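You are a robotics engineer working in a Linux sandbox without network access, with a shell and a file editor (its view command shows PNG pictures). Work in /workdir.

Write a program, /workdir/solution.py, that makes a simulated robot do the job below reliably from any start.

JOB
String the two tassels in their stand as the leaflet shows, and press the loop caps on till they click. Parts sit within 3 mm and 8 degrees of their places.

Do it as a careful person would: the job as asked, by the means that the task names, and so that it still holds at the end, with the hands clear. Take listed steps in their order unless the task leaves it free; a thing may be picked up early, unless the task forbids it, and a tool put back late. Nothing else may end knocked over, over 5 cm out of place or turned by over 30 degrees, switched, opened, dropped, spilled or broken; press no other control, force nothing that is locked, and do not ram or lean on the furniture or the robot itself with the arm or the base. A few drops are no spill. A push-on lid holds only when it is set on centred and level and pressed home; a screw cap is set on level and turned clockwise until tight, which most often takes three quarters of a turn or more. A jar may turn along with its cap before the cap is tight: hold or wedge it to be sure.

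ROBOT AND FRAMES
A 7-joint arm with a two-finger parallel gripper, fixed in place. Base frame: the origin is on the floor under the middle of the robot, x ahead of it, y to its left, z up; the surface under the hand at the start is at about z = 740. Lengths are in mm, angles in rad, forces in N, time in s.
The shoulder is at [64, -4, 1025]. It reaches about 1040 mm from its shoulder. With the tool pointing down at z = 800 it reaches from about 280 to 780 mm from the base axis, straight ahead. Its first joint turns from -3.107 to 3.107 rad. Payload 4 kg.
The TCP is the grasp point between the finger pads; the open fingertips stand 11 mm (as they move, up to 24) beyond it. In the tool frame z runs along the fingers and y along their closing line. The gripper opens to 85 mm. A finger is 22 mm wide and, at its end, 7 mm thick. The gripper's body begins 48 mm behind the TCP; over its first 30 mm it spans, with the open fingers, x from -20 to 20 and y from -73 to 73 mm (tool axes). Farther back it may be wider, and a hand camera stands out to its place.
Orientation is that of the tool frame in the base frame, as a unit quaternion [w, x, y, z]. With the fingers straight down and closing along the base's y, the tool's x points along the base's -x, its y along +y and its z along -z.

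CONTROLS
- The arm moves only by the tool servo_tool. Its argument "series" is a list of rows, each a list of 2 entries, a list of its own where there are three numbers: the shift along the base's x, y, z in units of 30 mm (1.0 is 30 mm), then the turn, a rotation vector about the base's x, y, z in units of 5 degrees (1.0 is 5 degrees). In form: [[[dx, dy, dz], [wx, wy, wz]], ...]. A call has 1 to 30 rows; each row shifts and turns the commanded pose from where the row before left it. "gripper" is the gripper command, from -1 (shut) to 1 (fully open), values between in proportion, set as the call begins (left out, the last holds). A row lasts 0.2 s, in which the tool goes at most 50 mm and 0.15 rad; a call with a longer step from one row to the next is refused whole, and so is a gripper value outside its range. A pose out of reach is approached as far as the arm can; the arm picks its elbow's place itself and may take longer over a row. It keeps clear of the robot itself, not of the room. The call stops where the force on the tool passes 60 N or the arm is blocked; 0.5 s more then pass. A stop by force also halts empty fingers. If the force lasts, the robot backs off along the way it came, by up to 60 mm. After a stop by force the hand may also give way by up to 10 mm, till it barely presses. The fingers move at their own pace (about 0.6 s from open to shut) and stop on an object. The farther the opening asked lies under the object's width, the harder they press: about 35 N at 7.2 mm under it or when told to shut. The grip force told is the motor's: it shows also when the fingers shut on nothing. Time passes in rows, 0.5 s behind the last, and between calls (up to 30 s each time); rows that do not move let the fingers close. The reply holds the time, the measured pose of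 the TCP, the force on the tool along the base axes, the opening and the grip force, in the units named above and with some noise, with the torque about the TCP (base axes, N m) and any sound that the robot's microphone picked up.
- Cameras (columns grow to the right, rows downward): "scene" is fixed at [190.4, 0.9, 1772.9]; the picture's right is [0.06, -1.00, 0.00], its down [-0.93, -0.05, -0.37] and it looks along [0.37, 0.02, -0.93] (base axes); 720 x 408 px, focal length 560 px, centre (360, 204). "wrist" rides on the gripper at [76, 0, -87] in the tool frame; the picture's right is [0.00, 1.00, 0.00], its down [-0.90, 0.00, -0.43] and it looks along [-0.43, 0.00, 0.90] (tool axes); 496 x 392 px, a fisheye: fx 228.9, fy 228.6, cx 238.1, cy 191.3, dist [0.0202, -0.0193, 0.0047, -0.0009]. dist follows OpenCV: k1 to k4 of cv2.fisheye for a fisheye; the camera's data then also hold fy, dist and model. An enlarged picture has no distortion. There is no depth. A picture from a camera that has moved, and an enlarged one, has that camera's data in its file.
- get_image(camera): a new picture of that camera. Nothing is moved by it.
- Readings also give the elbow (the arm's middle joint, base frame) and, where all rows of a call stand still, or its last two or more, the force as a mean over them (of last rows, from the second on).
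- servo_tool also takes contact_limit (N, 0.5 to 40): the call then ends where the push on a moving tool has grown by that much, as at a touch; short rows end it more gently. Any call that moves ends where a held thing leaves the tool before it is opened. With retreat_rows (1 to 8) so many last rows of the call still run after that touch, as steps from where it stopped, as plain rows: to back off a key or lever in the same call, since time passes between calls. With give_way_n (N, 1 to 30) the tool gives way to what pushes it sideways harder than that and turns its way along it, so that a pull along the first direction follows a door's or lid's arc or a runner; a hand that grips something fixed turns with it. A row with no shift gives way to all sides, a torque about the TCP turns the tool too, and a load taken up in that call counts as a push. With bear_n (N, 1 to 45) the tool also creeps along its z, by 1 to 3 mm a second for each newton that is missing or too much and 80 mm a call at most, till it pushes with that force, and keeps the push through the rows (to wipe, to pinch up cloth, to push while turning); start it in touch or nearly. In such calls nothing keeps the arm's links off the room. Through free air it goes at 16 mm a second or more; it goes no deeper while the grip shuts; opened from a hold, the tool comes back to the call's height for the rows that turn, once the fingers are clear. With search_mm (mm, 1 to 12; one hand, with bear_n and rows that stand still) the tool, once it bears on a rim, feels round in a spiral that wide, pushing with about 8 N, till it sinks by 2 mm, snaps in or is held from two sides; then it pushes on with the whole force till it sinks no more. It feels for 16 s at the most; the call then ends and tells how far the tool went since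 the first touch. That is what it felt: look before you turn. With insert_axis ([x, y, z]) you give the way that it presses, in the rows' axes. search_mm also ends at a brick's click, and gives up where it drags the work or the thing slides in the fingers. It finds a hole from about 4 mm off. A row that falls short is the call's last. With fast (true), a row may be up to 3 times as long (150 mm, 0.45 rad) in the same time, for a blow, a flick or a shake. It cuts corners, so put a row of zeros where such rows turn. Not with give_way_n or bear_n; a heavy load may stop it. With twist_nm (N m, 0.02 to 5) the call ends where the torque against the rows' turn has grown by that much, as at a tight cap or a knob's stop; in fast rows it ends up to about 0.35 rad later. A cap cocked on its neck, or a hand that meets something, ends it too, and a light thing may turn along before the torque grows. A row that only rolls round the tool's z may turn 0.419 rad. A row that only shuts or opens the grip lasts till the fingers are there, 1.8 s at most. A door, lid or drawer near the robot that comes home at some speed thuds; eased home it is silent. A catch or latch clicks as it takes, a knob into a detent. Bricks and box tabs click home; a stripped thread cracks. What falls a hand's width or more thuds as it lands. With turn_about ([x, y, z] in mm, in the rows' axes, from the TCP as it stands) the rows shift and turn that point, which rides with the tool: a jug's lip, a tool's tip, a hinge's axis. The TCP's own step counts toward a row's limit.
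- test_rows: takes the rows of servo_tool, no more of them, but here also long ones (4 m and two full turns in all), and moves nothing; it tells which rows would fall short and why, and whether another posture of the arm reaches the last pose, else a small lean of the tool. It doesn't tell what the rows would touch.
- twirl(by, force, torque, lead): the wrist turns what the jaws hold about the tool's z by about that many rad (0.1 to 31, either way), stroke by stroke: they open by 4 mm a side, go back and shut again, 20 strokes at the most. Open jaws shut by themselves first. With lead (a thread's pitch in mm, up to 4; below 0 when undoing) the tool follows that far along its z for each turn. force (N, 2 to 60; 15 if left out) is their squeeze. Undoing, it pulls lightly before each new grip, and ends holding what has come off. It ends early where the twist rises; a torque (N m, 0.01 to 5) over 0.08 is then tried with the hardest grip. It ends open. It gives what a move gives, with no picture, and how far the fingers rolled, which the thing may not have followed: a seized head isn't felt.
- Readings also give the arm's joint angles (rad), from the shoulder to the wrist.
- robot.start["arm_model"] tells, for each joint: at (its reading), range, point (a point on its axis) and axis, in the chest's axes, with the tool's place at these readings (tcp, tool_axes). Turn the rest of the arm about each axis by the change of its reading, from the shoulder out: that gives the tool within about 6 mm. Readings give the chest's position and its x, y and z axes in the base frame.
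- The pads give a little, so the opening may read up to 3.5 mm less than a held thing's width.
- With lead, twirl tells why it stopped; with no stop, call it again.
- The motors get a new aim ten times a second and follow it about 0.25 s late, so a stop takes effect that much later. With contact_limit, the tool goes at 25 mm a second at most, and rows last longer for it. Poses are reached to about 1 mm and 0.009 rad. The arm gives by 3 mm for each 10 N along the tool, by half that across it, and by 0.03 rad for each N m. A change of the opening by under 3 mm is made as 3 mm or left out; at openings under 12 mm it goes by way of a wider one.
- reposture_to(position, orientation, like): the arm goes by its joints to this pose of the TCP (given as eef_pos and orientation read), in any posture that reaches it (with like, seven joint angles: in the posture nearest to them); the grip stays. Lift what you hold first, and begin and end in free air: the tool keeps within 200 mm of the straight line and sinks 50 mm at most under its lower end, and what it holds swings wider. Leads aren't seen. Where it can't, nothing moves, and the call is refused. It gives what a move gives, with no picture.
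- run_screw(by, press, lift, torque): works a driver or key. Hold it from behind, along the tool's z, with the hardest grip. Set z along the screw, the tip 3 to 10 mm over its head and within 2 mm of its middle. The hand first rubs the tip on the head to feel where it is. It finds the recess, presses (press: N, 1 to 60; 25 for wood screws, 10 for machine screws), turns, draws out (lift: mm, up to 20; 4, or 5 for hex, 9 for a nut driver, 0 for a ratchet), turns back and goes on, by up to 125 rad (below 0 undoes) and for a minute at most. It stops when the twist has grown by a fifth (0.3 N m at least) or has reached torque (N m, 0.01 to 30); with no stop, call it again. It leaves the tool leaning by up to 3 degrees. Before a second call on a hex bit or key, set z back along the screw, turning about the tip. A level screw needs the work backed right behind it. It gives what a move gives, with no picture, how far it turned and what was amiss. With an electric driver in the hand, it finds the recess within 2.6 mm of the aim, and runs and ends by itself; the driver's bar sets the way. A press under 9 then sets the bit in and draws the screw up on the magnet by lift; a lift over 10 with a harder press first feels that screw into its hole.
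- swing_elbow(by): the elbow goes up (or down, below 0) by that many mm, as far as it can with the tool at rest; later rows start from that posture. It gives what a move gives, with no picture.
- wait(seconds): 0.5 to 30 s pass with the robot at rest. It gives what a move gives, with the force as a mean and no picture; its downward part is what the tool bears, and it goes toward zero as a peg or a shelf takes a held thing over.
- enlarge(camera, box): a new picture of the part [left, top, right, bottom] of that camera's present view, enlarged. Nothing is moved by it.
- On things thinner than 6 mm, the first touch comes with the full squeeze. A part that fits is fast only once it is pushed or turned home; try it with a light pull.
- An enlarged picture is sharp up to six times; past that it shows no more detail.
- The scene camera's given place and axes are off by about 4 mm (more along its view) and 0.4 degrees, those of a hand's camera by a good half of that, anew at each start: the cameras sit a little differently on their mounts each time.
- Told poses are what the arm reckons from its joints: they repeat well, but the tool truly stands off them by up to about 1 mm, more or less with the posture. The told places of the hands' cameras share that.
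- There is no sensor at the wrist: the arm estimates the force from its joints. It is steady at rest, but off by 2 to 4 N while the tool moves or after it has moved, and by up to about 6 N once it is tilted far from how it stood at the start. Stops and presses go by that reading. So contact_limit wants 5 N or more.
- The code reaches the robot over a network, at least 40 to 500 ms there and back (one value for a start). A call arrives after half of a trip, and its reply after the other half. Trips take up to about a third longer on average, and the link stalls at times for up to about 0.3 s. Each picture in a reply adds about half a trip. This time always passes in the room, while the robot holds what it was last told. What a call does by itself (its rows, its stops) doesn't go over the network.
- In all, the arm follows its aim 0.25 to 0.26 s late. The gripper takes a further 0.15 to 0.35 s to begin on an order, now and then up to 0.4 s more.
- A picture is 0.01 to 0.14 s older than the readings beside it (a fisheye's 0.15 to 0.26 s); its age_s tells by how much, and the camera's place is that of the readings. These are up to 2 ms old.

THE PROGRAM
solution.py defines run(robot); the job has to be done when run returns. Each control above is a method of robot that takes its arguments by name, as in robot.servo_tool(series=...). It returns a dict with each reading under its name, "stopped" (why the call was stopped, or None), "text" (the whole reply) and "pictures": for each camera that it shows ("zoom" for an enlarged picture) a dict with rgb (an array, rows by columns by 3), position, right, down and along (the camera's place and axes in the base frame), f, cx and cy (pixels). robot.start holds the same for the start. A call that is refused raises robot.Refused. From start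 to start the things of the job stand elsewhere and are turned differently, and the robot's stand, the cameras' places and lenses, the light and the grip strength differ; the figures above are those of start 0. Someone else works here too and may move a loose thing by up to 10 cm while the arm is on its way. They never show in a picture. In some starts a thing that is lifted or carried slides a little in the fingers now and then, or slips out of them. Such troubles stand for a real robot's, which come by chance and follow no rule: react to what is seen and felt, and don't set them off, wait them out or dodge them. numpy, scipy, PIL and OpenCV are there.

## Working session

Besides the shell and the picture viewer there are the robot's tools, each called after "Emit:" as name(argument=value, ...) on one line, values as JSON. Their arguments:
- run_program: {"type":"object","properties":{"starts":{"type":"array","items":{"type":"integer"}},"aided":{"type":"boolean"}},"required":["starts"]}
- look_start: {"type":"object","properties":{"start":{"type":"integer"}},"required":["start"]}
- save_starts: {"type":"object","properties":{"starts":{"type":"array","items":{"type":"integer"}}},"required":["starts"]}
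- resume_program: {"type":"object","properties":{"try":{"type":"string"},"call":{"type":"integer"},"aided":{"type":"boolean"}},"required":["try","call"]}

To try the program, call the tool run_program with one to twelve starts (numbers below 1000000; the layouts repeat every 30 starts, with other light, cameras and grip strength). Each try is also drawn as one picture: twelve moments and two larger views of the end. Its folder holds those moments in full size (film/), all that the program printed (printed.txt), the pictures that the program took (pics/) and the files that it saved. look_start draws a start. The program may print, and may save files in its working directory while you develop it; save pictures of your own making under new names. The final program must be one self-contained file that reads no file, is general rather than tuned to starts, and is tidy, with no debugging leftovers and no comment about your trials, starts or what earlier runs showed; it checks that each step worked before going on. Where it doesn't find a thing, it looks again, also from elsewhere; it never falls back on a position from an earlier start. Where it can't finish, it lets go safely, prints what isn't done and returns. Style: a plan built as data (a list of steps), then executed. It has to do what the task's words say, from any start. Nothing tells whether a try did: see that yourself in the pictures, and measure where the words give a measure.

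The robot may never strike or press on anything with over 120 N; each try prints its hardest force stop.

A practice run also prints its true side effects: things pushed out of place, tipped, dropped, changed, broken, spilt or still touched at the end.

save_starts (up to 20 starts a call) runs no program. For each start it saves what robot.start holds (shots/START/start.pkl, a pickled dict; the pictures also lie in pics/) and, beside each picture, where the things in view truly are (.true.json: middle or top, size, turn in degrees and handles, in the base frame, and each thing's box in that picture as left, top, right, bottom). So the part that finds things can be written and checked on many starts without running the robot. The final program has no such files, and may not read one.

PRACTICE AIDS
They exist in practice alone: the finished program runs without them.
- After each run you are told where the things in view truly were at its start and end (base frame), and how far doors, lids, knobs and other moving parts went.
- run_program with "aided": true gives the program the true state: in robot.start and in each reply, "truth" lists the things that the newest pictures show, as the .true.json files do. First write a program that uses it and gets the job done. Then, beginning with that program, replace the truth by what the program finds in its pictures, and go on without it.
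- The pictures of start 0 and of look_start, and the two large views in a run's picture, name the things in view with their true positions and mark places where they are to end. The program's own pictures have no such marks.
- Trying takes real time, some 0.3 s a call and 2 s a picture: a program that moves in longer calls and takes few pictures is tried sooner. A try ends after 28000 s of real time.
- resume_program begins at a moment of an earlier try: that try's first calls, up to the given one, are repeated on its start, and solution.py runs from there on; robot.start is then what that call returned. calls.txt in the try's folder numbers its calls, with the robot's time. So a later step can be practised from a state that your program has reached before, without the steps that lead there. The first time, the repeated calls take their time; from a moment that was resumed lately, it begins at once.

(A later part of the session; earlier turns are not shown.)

```bash
cd /workdir && ls && wc -l src/*.py dev/*.py && cat src/p1_base.py
```

```text
a.png
b.png
build.sh
dev
pics
runs
sheet0.png
sheet1.png
shots
solution.py
src
start0
   240 src/p1_base.py
   368 src/p2_vision.py
   213 src/p3_arm.py
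   119 src/p4_bench.py
   173 src/p5_planner.py
   394 src/p6_job.py
    23 dev/c1.py
    20 dev/collect.py
    21 dev/data.py
     7 dev/ed.py
    20 dev/lg.py
    67 dev/lib0.py
    23 dev/m1.py
    41 dev/m2.py
    58 dev/m3.py
    25 dev/m4.py
    21 dev/sheet.py
    22 dev/t1.py
    36 dev/t2.py
    34 dev/t3.py
    17 dev/t4.py
    25 dev/t5.py
    12 dev/v1.py
     4 dev/v2.py
    74 dev/wrap.py
  2057 total
"""String two tie-back tassels in their stand and press the loop caps on.

Things are found by colour in the wrist camera's pictures and measured by fitting their outlines.
The hand holds a part at a slant, so that the stem passes in front of the gripper's body.
Lengths are in mm, forces in N and angles in degrees, except for joint angles (rad).
"""
from dataclasses import dataclass
from functools import cached_property
from itertools import product

import cv2
import numpy as np
from scipy.ndimage import gaussian_filter1d
from scipy.spatial.transform import Rotation

UP = np.array([0.0, 0.0, 1.0])


class Setback(Exception):
    """An attempt at a step went wrong; the step can be tried afresh."""


# ---------------------------------------------------------------- geometry

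@dataclass(frozen=True, eq=False)
class Pose:
    """A frame: its axes as columns, and its origin."""
    axes: np.ndarray
    at: np.ndarray

    def __call__(self, points):
        return np.asarray(points, float) @ self.axes.T + self.at

    def __matmul__(self, other):
        return Pose(self.axes @ other.axes, self(other.at))

    def local(self, points):
        return (np.asarray(points, float) - self.at) @ self.axes

    def inverse(self):
        return Pose(self.axes.T, -self.at @ self.axes)

    def moved(self, shift):
        return Pose(self.axes, self.at + shift)

    def spun(self, angle):
        return Pose(self.axes @ turn("Z", angle), self.at)

    @property
    def z(self):
        return self.axes[:, 2]


def unit(vectors):
    return vectors / (np.linalg.norm(vectors, axis=-1, keepdims=True) + 1e-12)


def ramp(values, low, high):
    return np.clip((values - low) / (high - low), 0.0, 1.0)


def wrapped(angle, period=360.0):
    return (angle + period / 2) % period - period / 2


def heading(vector):
    return np.degrees(np.arctan2(vector[1], vector[0]))


def angle_between(a, b):
    return np.degrees(np.arccos(np.clip(unit(a) @ unit(b), -1.0, 1.0)))


def turn(order, angles):
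    return Rotation.from_euler(order, angles, degrees=True).as_matrix()


def axes_along(z):
    """The base axes, tipped the shortest way onto a new z."""
    return turn("ZYZ", [heading(z), angle_between(z, UP), -heading(z)])


def hand_axes(azimuth, slant, roll=0.0):
    """Tool axes with the camera's side toward azimuth and the fingers slanted that way."""
    return turn("ZXY", [azimuth, roll, -slant]) @ np.diag([1.0, -1.0, -1.0])


def hand_angles(axes):
    """The inverse of hand_axes."""
    azimuth, roll, pitch = Rotation.from_matrix(axes * [1, -1, -1]).as_euler("ZXY", degrees=True)
    return np.array([azimuth, -pitch, roll])


def ring(radius, z, count):
    angles = np.linspace(0, 2 * np.pi, count, endpoint=False)
    return np.column_stack([radius * np.cos(angles), radius * np.sin(angles), np.full(count, z)])


def lathe(profile, count):
    return np.vstack([ring(radius, z, count) for radius, z in profile])


def dotted(corners, spacing):
    """Points along a line through some corners."""
    return np.vstack([*(np.linspace(a, b, int(np.linalg.norm(b - a) / spacing) + 1, endpoint=False)
                        for a, b in zip(corners, corners[1:])), corners[-1]])


def rectangle(half, z, spacing):
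    """Points round a rectangle, clockwise."""
    corners = np.array([(1, 1), (1, -1), (-1, -1), (-1, 1), (1, 1)]) * half
    return np.pad(dotted(corners, spacing)[:-1], ((0, 0), (0, 1)), constant_values=z)


def extent(profile, cosines):
    """How far a turned shape reaches along directions that have these cosines to its axis."""
    cosines = np.clip(cosines, -1.0, 1.0)[..., None]
    return (profile[:, 1] * cosines + profile[:, 0] * np.sqrt(1 - cosines ** 2)).max(axis=-1)


# ---------------------------------------------------------------- the kit

@dataclass(frozen=True, eq=False)
class Kind:
    """A sort of part. Its frame lies in the middle of its foot, with z along its hole."""
    name: str
    colour: str
    profile: np.ndarray         # (radius, z) from foot to top
    waist: float                # the z at which it is gripped
    reversible: bool = False
    roughness: float = 0.0      # how far its ribs stand out of the profile

    @property
    def height(self):
        return self.profile[-1, 1]

    @property
    def middle(self):
        return UP * self.height / 2

    @property
    def width(self):
        return 2 * np.interp(self.waist, self.profile[:, 1], self.profile[:, 0])

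    @property
    def radius(self):
        """That of a ball round its body."""
        return np.linalg.norm(self.profile - [0, self.height / 2], axis=1).max()


def bead(name, colour, height, radii, roughness=0.0):
    """A part that is the same either way up, from its radii between waist and end."""
    levels = np.array([0.0, 0.3, 0.55, 0.75, 0.9, 1.0])
    profile = np.column_stack([np.r_[radii[:0:-1], radii], np.r_[1 - levels[:0:-1], 1 + levels] * height / 2])
    return Kind(name, colour, profile, height / 2, True, roughness)


SKIRT = Kind("tassel skirt", "red", np.array([(25.0, 0), (20.6, 66.5), (17.5, 70)]), 52.0, roughness=0.4)
RUFF = bead("ruff", "yellow", 13, [26.0, 25.8, 25.3, 24.3, 22.2, 18.0], roughness=1.0)
BELL = Kind("bell mould", "red", np.array([(20.0, 0), (20.9, 2.9), (21.1, 7.1), (20.3, 12.9), (18.6, 18.6),
                                           (15.9, 22.9), (13.4, 25.7), (11.3, 27.5), (6.0, 29)]), 7.0)
COLLAR = bead("collar", "cream", 9, [15.0, 14.9, 14.6, 14.2, 13.3, 11.0], roughness=0.6)
BALL = bead("ball mould", "yellow", 27, [15.9, 15.55, 14.45, 12.95, 10.6, 6.0])
DISC = bead("disc bead", "green", 9, [12.25, 12.15, 11.85, 11.35, 10.7, 9.0])
SMALL = bead("small bead", "red", 16, [10.35, 10.15, 9.55, 8.8, 7.6, 5.0])
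CAP = Kind("loop cap", "yellow", np.array([(8.2, 0), (8.2, 13), (3.5, 17)]), 10.5)
KINDS = (SKIRT, RUFF, BELL, COLLAR, BALL, DISC, SMALL, CAP)     # in the leaflet's order

PLAY = {SKIRT: 1.5, SMALL: 2.8}         # between a part's top and the next one's foot
BORE, CHAMFER = 2.75, 1.0
STEM_RADIUS, STEM_TOP = 2.0, 183.8
LOOP_Z, LOOP_RADIUS, LOOP_WIRE = 23.0, 6.7, 1.2

TABLE_Z, MAT_Z = 740.0, 749.0
MAT_HALF = np.array([158.0, 428.0])     # the mat's x points away from the robot
MAT_BORDER = 8.0
TABLE_HALF = np.array([400.0, 620.0])   # round the mat's middle
STAND_HALF = np.array([39.0, 111.0])
STAND_PLATE, STAND_TOP = 20.0, 38.0
SOCKET_Y = (65.0, -65.0)
SOCKET_RADII = (28.2, 32.9)
LEAFLET = np.array([(162.0, 240.0, -9.0), (162.0, -260.0, -9.0), (335.0, -260.0, 240.0), (335.0, 240.0, 240.0)])


def stem_profile(start):
    """The skirt's stem from a height upward."""
    return np.array([(STEM_RADIUS, start), (STEM_RADIUS, STEM_TOP - 2.4), (0.8, STEM_TOP)])


def loop_line(count, radius=LOOP_RADIUS):
    """A circle round a cap's loop, which lies in the cap's y-z plane."""
    return ring(radius, 0.0, count)[:, [2, 0, 1]] + LOOP_Z * UP


def seat_height(kind):
    """The height of a strung part's foot over the skirt's foot; for a cap, before it is pressed."""
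    return sum(below.height + PLAY.get(below, 0.0) for below in KINDS[:KINDS.index(kind)])


def entry_depth(kind):
    """How far a part goes down from the socket's rim, or the stem's tip, to its seat."""
    return STAND_TOP - STAND_PLATE if kind is SKIRT else STEM_TOP - seat_height(kind)


@dataclass(eq=False)
class Part:
    kind: Kind
    pose: Pose

    @property
    def middle(self):
        return self.pose(self.kind.middle)

    @property
    def tilt(self):
        tilt = angle_between(self.pose.z, UP)
        return min(tilt, 180 - tilt) if self.kind.reversible else tilt

    @cached_property
    def solids(self):
        """The part as convex solids, each given by points on its surface."""
        solids = [lathe(dotted(self.kind.profile, 7), 20)]
        if self.kind is SKIRT:
            solids.append(lathe(dotted(stem_profile(SKIRT.height), 6), 4))
        if self.kind is CAP:
            solids.append(loop_line(12, LOOP_RADIUS + LOOP_WIRE))
        return [self.pose(solid) for solid in solids]

    @property
    def points(self):
        return np.vstack(self.solids)

    def turned(self, axes):
        """The part with other axes, and its middle where it is."""
        return Part(self.kind, Pose(axes, self.middle - axes @ self.kind.middle))

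    def flipped(self):
        return self.turned(self.pose.axes * [1, -1, -1])
```

```bash
cd /workdir && cat src/p6_job.py
```

```text
# ---------------------------------------------------------------- the job

ATTEMPTS = 8
TOUCH = 6.0
PRESS = 40.0
SQUEEZE = 12.0          # how far under a part's width the fingers are told to shut
SURVEY_Z = 1085.0
# Spots on the table, in the mat's frame, over which the hand looks for parts.
NEAR_SPOTS = [(20, 0), (20, 310), (-230, 310), (-230, 0), (-230, -310), (20, -310)]
FAR_SPOTS = [(-100, -520), (170, -430), (-100, -150), (90, -130), (90, 130), (-100, 150), (170, 430), (-100, 520)]


class Job:
    def __init__(self, robot):
        self.robot = robot
        self.arm = Arm(robot)
        self.bench = self.planner = None
        self.grasp = None

    # -------- finding things

    def locate_mat(self):
        """The mat's rough frame, from the scene camera or else from a sweep of the hand."""
        picture = self.robot.get_image(camera="scene")["pictures"]["scene"]
        mat = spot_mat([View(picture, cast=View(picture).colour_cast())])
        if mat is None:
            spots = [self.arm.shoulder * [1, 1, 0] + turn("Z", bearing) @ (550, 0, MAT_Z) for bearing in range(-120, 121, 30)]
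            mat = spot_mat([self.look_wide(spot) for spot in spots])
        if mat is None:
            raise Setback("the mat is not in sight")
        return mat

    def look_wide(self, spot):
        self.arm.overlook(spot, height=SURVEY_Z)
        return self.arm.look(spot, 250)

    def calibrate(self, mat):
        """Finds the tint of the light, and how the wrist camera sits on the hand."""
        arm = self.arm
        for x, y in ((-180, 0), (0, 250), (0, -250)):
            arm.mount, arm.cast = None, 0.0
            arm.cast = self.look_wide(mat((x, y, 0))).colour_cast()
            view = arm.look(arm.pose.at, 55)
            arm.mount, match = camera_mount(view, arm.pose, arm.reply["opening"])
            if match > 0.8:
                return
        raise Setback("the fingers are not clear in the picture")

    def survey(self, step):
        """Finds the mat, the stand and the loose parts."""
        arm = self.arm
        arm.open_to(WIDE_OPEN)
        mat = self.locate_mat()
        self.calibrate(mat)
        views, fingers = zip(*((self.look_wide(mat((x, y, 0))), arm.fingers()) for x, y in NEAR_SPOTS))
        level = ((20.0, 20.0, 0.01), (0.01, 0.01, 3.0))
        mat, _ = fit(spot_mat(views) or mat, views, mat_edges, (15, 8, 4, 2), level)
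        stand = next(filter(None, (spot_stand(view, mat) for view in views)), None)
        if stand is None:
            raise Setback("the stand is not in sight")
        stand, match = fit(stand, arm.look_from_two_sides(stand(STAND_PLATE * UP), 135), stand_edges, (5, 3, 2, 1), level)
        if match < 0.4:
            raise Setback("the stand is not clear in the pictures")
        self.bench = Bench(mat, stand)
        self.planner = Planner(arm, self.bench)
        for view, hand in zip(views, fingers):
            self.bench.take_in(view, hand)

    def look_round(self, spot):
        view = self.look_wide(spot)
        self.bench.take_in(view, self.arm.fingers())

    def sightings(self, kind, near):
        """Yields parts of a kind: first those already noted, then what a search of the table turns up."""
        bench, tried = self.bench, []
        spots = [sorted(bench.mat([(x, y, 0) for x, y in group]), key=lambda spot: np.linalg.norm(spot - self.arm.pose.at))
                 for group in (NEAR_SPOTS, FAR_SPOTS)]
        spots = spots[0] + spots[1]
        while True:
            fresh = [part for part in bench.loose
                     if part.kind is kind and all(np.linalg.norm(part.middle - spot) > 15 for spot in tried)]
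            if fresh:
                part = min(fresh, key=lambda part: np.linalg.norm(part.middle - near))
                tried.append(part.middle)
                yield part
            elif spots:
                self.look_round(spots.pop(0))
            else:
                return

    def measure(self, sighting):
        """A closer look at a noted part and its neighbours. Returns the part, or None if it is not there."""
        arm, bench, kind = self.arm, self.bench, sighting.kind
        views = arm.look_from_two_sides(sighting.middle, 110 if kind is SKIRT else 45)
        bench.take_in(arm.look(sighting.middle, 190), arm.fingers())
        part, match = recognise(kind, views, sighting.middle, bench.screens())
        bench.forget(sighting.middle)
        if match < 0.6:
            return None
        part = bench.at_rest(part, views)
        bench.note(part)
        return part

    # -------- taking and laying down

    def fetch(self, kind, side):
        """Takes up a part, held so that it can be seated; one that lies awkwardly is first laid down better."""
        awkward = []
        for sighting in self.sightings(kind, self.bench.seat(kind, side).at):
            part = self.measure(sighting)
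            if part is None:
                continue
            choice = self.planner.grasp(part, side)
            if choice is None and (detour := self.planner.grasp(part)):
                self.pick(part, *detour)
                part = self.measure(self.lay_down(side))
                choice = part and self.planner.grasp(part, side)
            if choice:
                self.pick(part, *choice)
                return
            awkward.append(part)
        raise Setback(f"no {kind.name} is " + ("within the hand's reach" if awkward else "in sight"))

    def pick(self, part, grasp, tool):
        arm, kind = self.arm, part.kind
        high, hover, _ = self.planner.descent(grasp, tool)
        arm.open_to(grasp.width + SPARE)
        arm.travel(high, [hover, tool])
        arm.go(hover, 25)
        view = arm.look(part.middle, kind.radius + 12)
        seen, match = refine(part, [view], (3, 2, 1, 0.7), ((3.0, 3.0, 0.1), 0.1))
        shift = seen.middle - part.middle
        if match < 0.55 or np.linalg.norm(shift) > 4.5:
            raise Setback(f"the {kind.name} is no longer where it was")
        tool = tool.moved(shift)
        arm.go(hover.moved(shift))
        if arm.feel(tool.at - arm.aim.at, 5, TOUCH + 2):
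            arm.settle(tool, 0.6)
        elif arm.pose.at[2] - tool.at[2] < 2.5:
            arm.go(arm.aim.moved(1.2 * UP))
        else:
            raise Setback(f"the fingers met something on their way to the {kind.name}")
        arm.open_to(grasp.width - SQUEEZE)
        if not arm.grips(grasp.width):
            raise Setback(f"the fingers did not close on the {kind.name} as expected")
        self.grasp = Grasp(kind, arm.pose.inverse() @ tool @ grasp.grip, grasp.width)
        self.bench.forget(part.middle)
        arm.go(hover.moved(shift), 10)
        arm.go(high, 30)
        self.check_grip()

    def check_grip(self):
        if not self.arm.grips(self.grasp.width):
            raise Setback(f"the {self.grasp.kind.name} has left the fingers")

    def look_at_held(self):
        """Measures how the part sits in the fingers by now."""
        arm, kind = self.arm, self.grasp.kind
        view = arm.look(self.grasp.part(arm.pose).middle, 75 if kind is SKIRT else kind.radius + 10)
        self.check_grip()
        expected = self.grasp.part(arm.pose)
        part, match = refine(expected, [view], (4, 2.5, 1.5, 1, 0.7), ((1.0, 1.0, 1.0), (1.5, 3.0, 1.5)), arm.pose.axes)
        if match < 0.6:
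            part, match = recognise(kind, [view], expected.middle)
        if match < 0.5:
            raise Setback(f"the {kind.name} is not clear in the fingers")
        self.grasp = Grasp(kind, arm.pose.inverse() @ part.pose, self.grasp.width)

    def let_go(self):
        """Opens the fingers and lifts them clear. Returns the part as it was left."""
        arm, grasp = self.arm, self.grasp
        part = grasp.part(arm.pose)
        arm.open_to(grasp.width + SPARE)
        self.grasp = None
        high, hover, _ = self.planner.descent(grasp, arm.aim)
        arm.go(hover, 15)
        arm.go(high, 30)
        arm.open_to(WIDE_OPEN)
        return part

    def lay_down(self, side=None):
        """Lays the held part on a free spot of the table, and returns it."""
        arm = self.arm
        tool = self.planner.laying(self.grasp, side) or self.planner.laying(self.grasp, None)
        if tool is None:
            raise Setback(f"there is no free spot for the {self.grasp.kind.name}")
        high, hover, _ = self.planner.descent(self.grasp, tool)
        arm.travel(high, [hover, tool])
        arm.go(hover, 25)
        if not arm.feel(tool.at - hover.at, 4, TOUCH):
            arm.go(arm.aim.moved(UP))
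        part = self.let_go()
        self.bench.note(part)
        return part

    # -------- seating parts

    def locate_socket(self, views, side):
        stand, match = fit(self.bench.stand, views, lambda pose, view: socket_edges(pose, view, [SOCKET_Y[side]]),
                           (2.5, 1.5, 1, 0.7), ((2.0, 2.0, 0.5), 0.01))
        if match < 0.5:
            raise Setback("the socket is not clear in the pictures")
        return stand((0.0, SOCKET_Y[side], STAND_TOP))

    def locate_stem(self, views, kind, side):
        skirt, profile = self.bench.tassels[side][0].pose, stem_profile(max(seat_height(kind), STEM_TOP - 25))

        def edges(pose, view):
            outline = outline_edges(view, pose(lathe(profile, 16)), 60, colour="yellow")
            return [outline.where(pose.local(outline.points)[:, 2] > profile[0, 1] + 1)]

        trials = [fit(skirt.moved(shift), views, edges, (1.5, 1, 0.6, 0.6), ((3.0, 3.0, 0.7), 0.5), STEM_TOP * UP)
                  for shift in [np.zeros(3), *ring(2.5, 0.0, 6)]]
        stem, match = max(trials, key=lambda trial: trial[1])
        if match < 0.4:
            raise Setback("the stem is not clear in the pictures")
        return stem(STEM_TOP * UP)

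    def line_up(self, kind, side):
        """Brings a part just over its socket or stem. Returns the tool's pose at which it is seated."""
        if self.grasp is None:
            self.fetch(kind, side)
        arm, planner = self.arm, self.planner
        _, tool = planner.seating(self.grasp, side)
        if tool is None:
            self.lay_down(side)
            raise Setback(f"the {kind.name} sat badly in the fingers")
        *viewpoints, over = planner.approach(self.grasp, tool)
        depth, seat = entry_depth(kind), self.bench.seat(kind, side)
        mouth = seat(depth * UP)
        arm.travel(planner.aloft(self.grasp, viewpoints[0]), [*viewpoints, over, tool])
        views = []
        for viewpoint in viewpoints:
            arm.go(viewpoint, 25)
            views.append(arm.look(mouth, 45 if kind is SKIRT else 25))
        self.look_at_held()
        mouth = self.locate_socket(views, side) if kind is SKIRT else self.locate_stem(views, kind, side)
        held = self.grasp.part(tool)
        if kind.reversible and held.pose.z[2] < 0:
            held = held.flipped()
            self.grasp.grip = tool.inverse() @ held.pose
        if held.tilt > 10:
            raise Setback(f"the {kind.name} has turned in the fingers")
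        seated = self.grasp.tool(Pose(axes_along(held.pose.z).T @ held.pose.axes, mouth - depth * UP))
        arm.go(seated.moved((depth + 12) * UP), 20)
        arm.settle(seated.moved((depth + 3) * UP))
        return seated

    def lower(self, seated, height, step):
        """Lowers the held part to a height over its seat, or till it touches. Returns the height that it is at."""
        self.arm.feel((seated.at[2] + height - self.arm.pose.at[2]) * UP, step, TOUCH)
        self.check_grip()
        return self.arm.pose.at[2] - seated.at[2]

    def set_in(self, step):
        """Stands a skirt in its socket, or puts a part on its stem."""
        kind, depth = step.kind, entry_depth(step.kind)
        if self.retrying and self.grasp is None and self.confirm(step):
            return
        seated = self.line_up(kind, step.side)
        if self.lower(seated, max(depth - 10, 0.5), 2) > depth - (3.5 if kind is CAP else 7):
            raise Setback(f"the {kind.name} caught on its way in")
        if kind is not CAP and self.lower(seated, 1.0, 5) > (5 if kind is SKIRT else depth - kind.height):
            raise Setback(f"the {kind.name} stuck short of its place")
        if self.arm.reply["stopped"]:
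            self.arm.go(self.arm.aim.moved(0.5 * UP))
        self.let_go()
        if not self.confirm(step):
            raise Setback(f"the {kind.name} is not seen in its place")

    def inspect(self, kind, side):
        """The part that two pictures show in its place, or None."""
        seat = Part(kind, self.bench.seat(kind, side))
        views = self.arm.look_from_two_sides(seat.middle, kind.radius + 15)
        if kind is CAP:
            seat = Part(CAP, turned_to_loop(seat.pose, views))
        part, match = refine(seat, views, (4, 2.5, 1.5, 1), (3.0, (1.0, 1.0, 15.0)))
        return part if match > 0.5 and np.all(np.abs(part.middle - seat.middle) < (3, 3, 4)) else None

    def confirm(self, step):
        """Counts a part to its tassel if it is seen in its place."""
        if self.inspect(step.kind, step.side) is None:
            return False
        self.bench.tassels[step.side].append(Part(step.kind, self.bench.seat(step.kind, step.side)))
        return True

    def loop_twist(self, cap):
        """How far a cap's loop is turned from the line of the stand."""
        return wrapped(heading(cap.pose.axes[:, 0]) - heading(self.bench.stand.axes[:, 0]), 180)

    def take_loop(self, cap):
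        """Grips a cap's loop from above, with the fingertips over its shoulder, and turns it into line."""
        arm, twist, width = self.arm, self.loop_twist(cap), 2 * LOOP_WIRE
        at = cap.pose(CAP.height * UP) + (fingertip(width) + 2.0) * UP
        tools = [Pose(self.bench.stand.axes @ hand_axes(azimuth, 0.0), at) for azimuth in (90, -90)]
        tool = min(tools, key=lambda tool: arm.strain(tool) + arm.strain(tool.spun(-twist)))
        turned = tool.spun(-twist)
        arm.open_to(2 * LOOP_RADIUS + SPARE)
        arm.travel(arm.above(turned, CRUISE_Z), [turned, tool])
        arm.go(turned, 8)
        seen, match = refine(cap, [arm.look(cap.middle, 30)], (2.5, 1.5, 1), ((2.0, 2.0, 0.1), 0.1))
        if match < 0.4:
            raise Setback("the cap is not clear between the fingers")
        arm.settle(turned.moved(seen.middle - cap.middle))
        arm.open_to(0.0)
        arm.go(Pose(tool.axes, arm.aim.at))

    def press_till_click(self):
        arm, start = self.arm, self.arm.aim
        unloaded = arm.reply["wrist_force"][2]
        while arm.clicks == self.clicks and arm.reply["wrist_force"][2] - unloaded < PRESS and start.at[2] - arm.pose.at[2] < 9:
            arm.go(arm.aim.moved(-1.2 * UP))
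        arm.go(start, 4)

    def press_on(self, step):
        """Turns a cap's loop as the leaflet shows it, and presses the cap on till it clicks."""
        arm, cap = self.arm, self.inspect(CAP, step.side)
        if cap is None:
            self.bench.tassels[step.side][KINDS.index(CAP):] = []
            self.set_in(step)
            raise Setback("the cap had to be set on again")
        self.take_loop(cap)
        self.press_till_click()
        arm.open_to(2 * LOOP_RADIUS + SPARE)
        arm.rise()
        arm.open_to(WIDE_OPEN)
        if arm.clicks == self.clicks:
            raise Setback("the cap did not click")
        cap = self.inspect(CAP, step.side)
        if cap is None or abs(self.loop_twist(cap)) > 6:
            raise Setback("the cap is not seen sitting as the leaflet shows")
        self.clicks = arm.clicks

    def stand_clear(self, step):
        if self.grasp:
            self.lay_down()
        self.arm.rise(SURVEY_Z)

    # -------- carrying out the plan

    def recover(self):
        """After a setback: lifts the hand clear, with the part if it still has it."""
        arm = self.arm
        arm.note(self.robot.wait(seconds=1.0))
        if self.grasp and arm.reply["grasp_force"] > 8:
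            arm.go(self.planner.aloft(self.grasp, arm.aim), 15)
            return
        if self.grasp or arm.reply["grasp_force"] > 8:
            arm.open_to(arm.reply["opening"] + SQUEEZE + SPARE)
        self.grasp = None
        arm.rise()
        arm.open_to(WIDE_OPEN)

    def carry_out(self, step, troubled=False):
        """Tries a step till it is done. False if it could not be."""
        for attempt in range(ATTEMPTS):
            self.retrying = troubled or attempt > 0
            try:
                if self.retrying:
                    self.recover()
                step.action(self, step)
                return True
            except Setback as setback:
                print(f"{step.text}: {setback}")
        return False


@dataclass(frozen=True)
class Step:
    text: str
    action: callable
    kind: Kind = None
    side: int = None


SIDES = tuple(enumerate(("left", "right")))
PLAN = [
    Step("find the stand and the parts", Job.survey),
    *(Step(f"stand a skirt in the {name} socket", Job.set_in, SKIRT, side) for side, name in SIDES),
    *(Step(f"string the {name} {kind.name}", Job.set_in, kind, side) for kind in KINDS[1:-1] for side, name in SIDES),
    *(Step(f"{verb} the {name} loop cap on", action, CAP, side)
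      for side, name in SIDES for verb, action in (("set", Job.set_in), ("press", Job.press_on))),
    Step("take the hand clear", Job.stand_clear),
]


def run(robot):
    job = Job(robot)
    for index, step in enumerate(PLAN):
        if not job.carry_out(step):
            job.carry_out(PLAN[-1], troubled=True)
            print("Not done:", "; ".join(left.text for left in PLAN[index:-1] or PLAN[-1:]))
            return
    print("Both tassels are strung, and both caps have clicked.")
```

```bash
cd /workdir && cat src/p3_arm.py dev/wrap.py build.sh
```

```text
# ---------------------------------------------------------------- the arm

CRUISE_Z = 1015.0       # an empty hand with its TCP at this height clears everything on the table
UPPER_ARM, FOREARM, HAND_LENGTH = 420.8, 314.3, 309.5
WRIST_REACH = (275.0, 724.0)
WIDE_OPEN = 85.0
CAMERA = Pose(np.array([[0, -0.9029, -0.4298], [1, 0, 0], [0, -0.4298, 0.9029]]), np.array([75.6, -0.5, -87.5]))
STILL = [[0.0, 0.0, 0.0], [0.0, 0.0, 0.0]]


class Arm:
    """Moves the tool by poses and takes pictures with its camera."""

    def __init__(self, robot):
        self.robot = robot
        first_joint = robot.start["arm_model"]["point"][0]
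        self.shoulder = np.array(robot.start["chest position"]) + [first_joint[0], first_joint[1], 0.0]
        self.lens = robot.start["pictures"]["wrist"]
        self.mount = Pose(np.eye(3), np.zeros(3))       # the true camera in the frame of the told one
        self.cast = np.zeros(3, np.float32)
        self.clicks = 0
        self.note(robot.start)
        self.aim = self.pose

    def note(self, reply):
        self.reply = reply
        self.clicks += any(line.startswith("heard") and ("snap" in line or "click" in line)
                           for line in reply["text"].splitlines())
        w, x, y, z = reply["orientation"]
        self.pose = Pose(Rotation.from_quat([x, y, z, w]).as_matrix(), np.array(reply["eef_pos"], float))

    def wrist(self, pose):
        return pose.at - HAND_LENGTH * pose.z - self.shoulder

    def posture(self, pose):
        """Joint angles with the elbow up that reach a pose, or None."""
        wrist = self.wrist(pose)
        distance, outward = np.linalg.norm(wrist), np.hypot(*wrist[:2])
        if not WRIST_REACH[0] < distance < WRIST_REACH[1] or outward < 200:
            return None
        elbow = np.arccos((distance ** 2 - UPPER_ARM ** 2 - FOREARM ** 2) / (2 * UPPER_ARM * FOREARM))
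        swing = np.arctan2(wrist[1], wrist[0])
        lean = np.arctan2(outward, wrist[2]) - np.arctan2(FOREARM * np.sin(elbow), UPPER_ARM + FOREARM * np.cos(elbow))
        hand = Rotation.from_euler("ZY", [swing, lean + elbow]).as_matrix().T @ pose.axes * [-1, -1, 1]
        options = [(-np.arctan2(s * hand[1, 2], s * hand[0, 2]), s * np.arccos(np.clip(hand[2, 2], -1, 1)),
                    -np.arctan2(s * hand[2, 1], -s * hand[2, 0])) for s in (1, -1)]
        options = [q for q in options if np.all(np.abs(q) < (2.95, 1.97, 2.95))]
        if not options:
            return None
        return np.r_[swing, lean, 0.0, elbow, min(options, key=lambda q: abs(q[0]) + abs(q[2]))]

    def strain(self, pose):
        """How awkward a pose is to reach: about 0 if it is easy, and infinite if it is out of reach."""
        joints = self.posture(pose)
        if joints is None:
            return np.inf
        distance, (twist, bend, roll) = np.linalg.norm(self.wrist(pose)), np.abs(joints[4:])
        limits = ramp(-distance, -310, -275) + ramp(distance, 695, 725) + ramp(bend, 1.7, 2.0)
        return limits + 0.15 * (twist + roll) + ramp(twist, 2.3, 3.0) + ramp(roll, 2.3, 3.0)

    def above(self, pose, height):
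        """A pose raised to a height, and drawn in if that takes it out of reach."""
        raised = pose.moved(UP * max(0.0, height - pose.at[2]))
        wrist = self.wrist(raised)
        excess = np.hypot(*wrist[:2]) - np.sqrt((WRIST_REACH[1] - 8) ** 2 - wrist[2] ** 2)
        return raised.moved(-max(0.0, excess) * unit(wrist * [1, 1, 0]))

    def rows(self, path):
        return [[((b.at - a.at) / 30).tolist(),
                 (Rotation.from_matrix(b.axes @ a.axes.T).as_rotvec(degrees=True) / 5).tolist()]
                for a, b in zip([self.aim, *path], path)]

    def can_follow(self, path):
        stride = -(-len(path) // 30)
        return "fall short" not in self.robot.test_rows(series=self.rows(path[::-stride][::-1]))["text"]

    def follow(self, path, **options):
        """Goes through the poses, one a row. True if nothing stopped it."""
        for first in range(0, len(path), 30):
            piece, start = path[first:first + 30], self.aim
            self.note(self.robot.servo_tool(series=self.rows(piece), **options))
            self.aim = piece[-1]
            if self.reply["stopped"] or np.linalg.norm(self.pose.at - self.aim.at) > 25:
                way = unit(self.aim.at - start.at)
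                reached = start.moved(way * (way @ (self.pose.at - start.at)))
                self.aim = reached if "contact_limit" in options else self.pose
                return False
        return True

    def line(self, goal, step=40.0):
        twist = Rotation.from_matrix(goal.axes @ self.aim.axes.T).as_rotvec()
        shift = goal.at - self.aim.at
        count = int(np.ceil(max(np.linalg.norm(shift) / step, np.linalg.norm(twist) / 0.12, 1)))
        return [Pose(Rotation.from_rotvec(twist * share).as_matrix() @ self.aim.axes, self.aim.at + shift * share)
                for share in np.arange(1, count + 1) / count]

    def arc(self, goal):
        """A path that swings the wrist round the shoulder and never winds the hand past its stop."""
        def polar(pose):
            wrist, (azimuth, slant, roll) = self.wrist(pose), hand_angles(pose.axes)
            bearing = heading(wrist)
            return np.array([bearing, np.hypot(*wrist[:2]), pose.at[2], wrapped(azimuth - bearing), slant, roll])

        def cartesian(bearing, outward, height, azimuth, slant, roll):
            axes = hand_axes(bearing + azimuth, slant, roll)
            at = self.shoulder + turn("Z", bearing)[:, 0] * outward + HAND_LENGTH * axes[:, 2]
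            return Pose(axes, np.r_[at[:2], height])

        count = 1
        while True:
            path = [cartesian(*values) for values in np.linspace(polar(self.aim), polar(goal), count + 1)[1:]]
            longest = (np.linalg.norm(self.rows(path), axis=2) / (1.4, 1.5)).max()
            if longest <= 1:
                return path
            count = int(count * longest) + 1

    def go(self, goal, step=40.0):
        """A straight move through free air."""
        if not self.follow(self.line(goal, step)):
            raise Setback(f"a move was cut short ({self.reply['stopped']})")

    def feel(self, shift, step, limit):
        """A straight move that ends at a touch. True if it went all the way."""
        return self.follow(self.line(self.aim.moved(shift), step), contact_limit=limit)

    def settle(self, goal, tolerance=0.4):
        """Goes to a nearby pose and trims what the joints' coarse steps leave over."""
        self.go(goal, 15.0)
        for _ in range(5):
            error = goal.at - self.pose.at
            if np.linalg.norm(error * [1, 1, 0.5]) < tolerance:
                break
            self.go(self.aim.moved(np.clip(0.75 * error, -2, 2)))

    def rise(self, height=CRUISE_Z):
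        if self.aim.at[2] < height - 2:
            self.go(self.above(self.aim, height))

    def reposture(self, goal):
        """Goes to a pose by the joints, into the elbow-up posture. True if that was possible."""
        x, y, z, w = Rotation.from_matrix(goal.axes).as_quat().tolist()
        joints = self.posture(goal)
        if joints is None:
            return False
        try:
            self.note(self.robot.reposture_to(position=goal.at.tolist(), orientation=[w, x, y, z],
                                              like=joints.tolist()))
        except self.robot.Refused:
            return False
        self.aim = self.pose
        return not self.reply["stopped"]

    def travel(self, goal, onward=()):
        """Crosses over the table to a high pose, in a posture from which the onward poses can be reached."""
        self.rise(goal.at[2])
        path = self.arc(goal)
        if self.can_follow([*path, *onward]):
            if not self.follow(path):
                raise Setback(f"a move was cut short ({self.reply['stopped']})")
            return
        self.rise(goal.at[2] + 70)
        if not (self.reposture(self.above(goal, goal.at[2] + 70)) and self.can_follow([goal, *onward])):
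            raise Setback("the arm finds no way to a pose")
        self.go(goal)

    def outlook(self, point, aside, height):
        """A high pose from which the camera looks down on a point, past the fingertips."""
        offset = point - self.shoulder
        lean = np.interp(np.hypot(*offset[:2]), (200, 420, 700, 950), (-18, 0, 0, 22))
        axes, sight = hand_axes(heading(offset), lean + 10), hand_axes(heading(offset), lean)[:, 2]
        camera = axes @ CAMERA.at
        at = point + sight * (height + camera[2] - point[2]) / sight[2] - camera + aside * axes[:, 1]
        return self.above(Pose(axes, at), height)

    def overlook(self, point, aside=0.0, height=CRUISE_Z):
        """Takes the empty hand over a point, and unwinds the arm if it has become twisted."""
        goal = self.outlook(point, aside, height)
        self.travel(goal)
        joints = self.reply["joint angles"]
        if abs(joints[2]) > 0.9 or abs(joints[4]) > 1.7:
            self.rise(CRUISE_Z + 70)
            self.reposture(self.aim)
            self.go(goal)

    def open_to(self, width):
        self.note(self.robot.servo_tool(series=[STILL] * 2, gripper=float(np.clip(2 * width / WIDE_OPEN - 1, -1, 1))))

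    def grips(self, width):
        """Whether the fingers are pressing on something about so wide."""
        return self.reply["grasp_force"] > 8 and -5.5 < self.reply["opening"] - width < 4

    def fingers(self):
        """What of the hand shows in its camera, as solids."""
        return list(self.pose(hand_corners(self.reply["opening"])[:7]))

    def look(self, point, radius):
        """An enlarged picture of what lies within a radius of a point."""
        x, y, z = (self.pose @ CAMERA).local(point)
        scale = self.lens["f"] * np.arctan2(np.hypot(x, y), z) / (np.hypot(x, y) + 1e-9)
        size = np.array(self.lens["rgb"].shape[1::-1])
        half = max(size[0] / 12, self.lens["f"] * np.arctan(radius / np.linalg.norm([x, y, z])))
        centre = np.clip([self.lens["cx"] + scale * x, self.lens["cy"] + scale * y], half, size - half)
        self.note(self.robot.wait(seconds=0.5))
        reply = self.robot.enlarge(camera="wrist", box=np.r_[centre - half, centre + half].tolist())
        return View(reply["pictures"]["zoom"], self.mount, self.cast)

    def look_from_two_sides(self, point, radius):
        self.overlook(point, -50)
        first = self.look(point, radius)
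        self.go(self.aim.moved(100 * self.aim.axes[:, 1]))
        return [first, self.look(point, radius)]




# ======== dev logging ========
import pickle as _pk, sys as _sys, traceback as _tb, time as _tm
np.set_printoptions(suppress=True,linewidth=200,precision=1)
_LOG=[];_F=open('trace.txt','w');_CALLS=[]
def _p(*a): print(len(_CALLS),*a,file=_F,flush=True)
class _Rob:
    def __init__(s,r): s.r=r;s.start=r.start;s.Refused=r.Refused;s.truth=[]
    def __getattr__(s,n):
        def f(**k):
            try: rep=getattr(s.r,n)(**k)
            except s.Refused as e:
                _CALLS.append((n,k,str(e)));_p('REFUSED',n,str(e)[:150]);raise
            d={a:b for a,b in rep.items() if a!='pictures'}
            d['pictures']={c:{a:(cv2.imencode('.png',b)[1] if a=='rgb' else b) for a,b in p.items()} for c,p in rep.get('pictures',{}).items()}
            _CALLS.append((n,k,d))
            if d['pictures']: s.truth=rep.get('truth',[])
            if rep.get('stopped'): _p('  stopped',n,rep['stopped'][:110],rep.get('eef_pos'),rep.get('wrist_force'))
            for ln in rep['text'].split('\n'):
                if any(w in ln for w in('sound','heard','click','thud','microphone')): _p('  SOUND',ln[:200])
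            if n=='test_rows' and 'fall short' in rep['text']: _p('  short',rep['text'][:200].replace('\n',' '))
            if n=='reposture_to': _p('  reposture',np.array(rep['joint angles']))
            return rep
        return f
_run=run;_fit=fit
def fit(pose,views,*a,**k):
    r=_fit(pose,views,*a,**k);st=[f.name for f in _tb.extract_stack()[-6:-1] if f.name[0] not in '_<']
    _LOG.append(dict(st=st,call=len(_CALLS),views=[getattr(v,'call',None) for v in views],pose=(pose.axes,pose.at),out=(r[0].axes,r[0].at),match=r[1],step=_S.get('step')))
    return r
_look=Arm.look;_S={}
def _l(s,*a,**k):
    v=_look(s,*a,**k);v.call=len(_CALLS)-1;return v
Arm.look=_l
def _true(job,part):
    k=part.kind;c=part.pose(UP*(92 if k is SKIRT else 15.8 if k is CAP else k.height/2))
    T=[t for t in job.robot.truth if t['name']==k.name]
    if not T: return ''
    t=min(T,key=lambda t:np.linalg.norm(t['centre']-c));return f"err {c-t['centre']} tilt {t['tilt']} yaw {t['yaw']}"
def _wrap(cls,name,after):
    if not hasattr(cls,name): return
    f=getattr(cls,name)
    def _g(s,*a,**k):
        n=len(_LOG);before=getattr(s,'grasp',None);t=_tm.process_time()
        try: r=f(s,*a,**k)
        except Setback as e:
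            _p('  FAIL',name,e,[round(float(l['match']),2) for l in _LOG[n:]][-8:]);raise
        _S['t']=_tm.process_time()-t
        _p(' ',name,after(s,r,a,before),'m',round(float(max([l['match'] for l in _LOG[n:]] or [0])),2));return r
    setattr(cls,name,_g)
def _last(kind): return Part(kind,Pose(*_LOG[-1]['out']))
def _phi(g): return round(np.degrees(np.arctan2(g.grip.z[0],-g.grip.z[2])),1)
_wrap(Job,'measure',lambda s,r,a,b:r and f"{s.bench.mat.local(r.middle)} tilt {r.tilt:.0f} {_true(s,r)}")
_wrap(Job,'calibrate',lambda s,r,a,b:(_S.update(mount=(s.arm.mount.axes,s.arm.mount.at),cast=s.arm.cast),s.arm.mount.at,s.arm.cast*100)[1:])
_wrap(Planner,'grasp',lambda s,r,a,b:r and f"phi {_phi(r[0])} spot {r[0].grip(r[0].kind.waist*UP)-fingertip(r[0].width)*UP} hand {hand_angles(r[1].axes)} t {_S['t']:.1f}")
_wrap(Job,'pick',lambda s,r,a,b:f"open {s.arm.reply['opening']} shift {_LOG[-1]['out'][1]-_LOG[-1]['pose'][1]}")
_wrap(Job,'look_at_held',lambda s,r,a,b:f"slid {s.grasp.grip(b.kind.waist*UP)-b.grip(b.kind.waist*UP)} turned {Rotation.from_matrix(s.grasp.grip.axes@b.grip.axes.T).as_rotvec(degrees=True)} {_true(s,s.grasp.part(s.arm.pose))}")
_wrap(Job,'locate_stem',lambda s,r,a,b:s.bench.stand.local(r))
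_wrap(Job,'locate_socket',lambda s,r,a,b:s.bench.stand.local(r))
_wrap(Job,'line_up',lambda s,r,a,b:f"{s.arm.pose.at-r.at} hand {hand_angles(r.axes)} j {np.array(s.arm.reply['joint angles'])} F {s.arm.reply['wrist_force']}")
_wrap(Job,'lower',lambda s,r,a,b:f"{s.arm.pose.at-a[0].at} F {s.arm.reply['wrist_force']}")
_wrap(Job,'lay_down',lambda s,r,a,b:s.bench.mat.local(r.middle))
_wrap(Job,'inspect',lambda s,r,a,b:f"{'ok' if r else 'NONE'} {_last(a[0]).middle-Part(a[0],s.bench.seat(*a)).middle} tilt {_last(a[0]).tilt:.1f} twist {s.loop_twist(_last(a[0])):.1f} {_true(s,_last(a[0]))}")
_wrap(Job,'take_loop',lambda s,r,a,b:f"open {s.arm.reply['opening']} at {s.arm.pose.at} shift {_LOG[-1]['out'][1]-_LOG[-1]['pose'][1]}")
_wrap(Job,'press_till_click',lambda s,r,a,b:[(c[2]['eef_pos'][2],c[2]['wrist_force'][2]) for c in _CALLS[-6:] if 'eef_pos' in c[2]])
_co=Job.carry_out
def _c(s,step):
    _S['step']=step.text;_p('STEP',step.text,'t',s.arm.reply['clock'],len(s.bench.loose) if s.bench else '');return _co(s,step)
Job.carry_out=_c
def run(robot):
    r=_Rob(robot)
    try: _run(r)
    finally:
        _pk.dump(dict(start=robot.start,calls=_CALLS,fits=_LOG,S=_S),open('log.pkl','wb'))
#!/bin/bash
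# build.sh [dev]
cd /workdir; python - "$@" <<'P'
import glob,sys
s='\n\n\n'.join(open(f).read().strip('\n') for f in sorted(glob.glob('src/p*.py')))+'\n'
for a in sys.argv[1:]: s+=open('dev/wrap.py' if a=='dev' else a).read()
compile(s,'solution.py','exec');open('solution.py','w').write(s);print(len(s.split('\n')),'lines')
P
```

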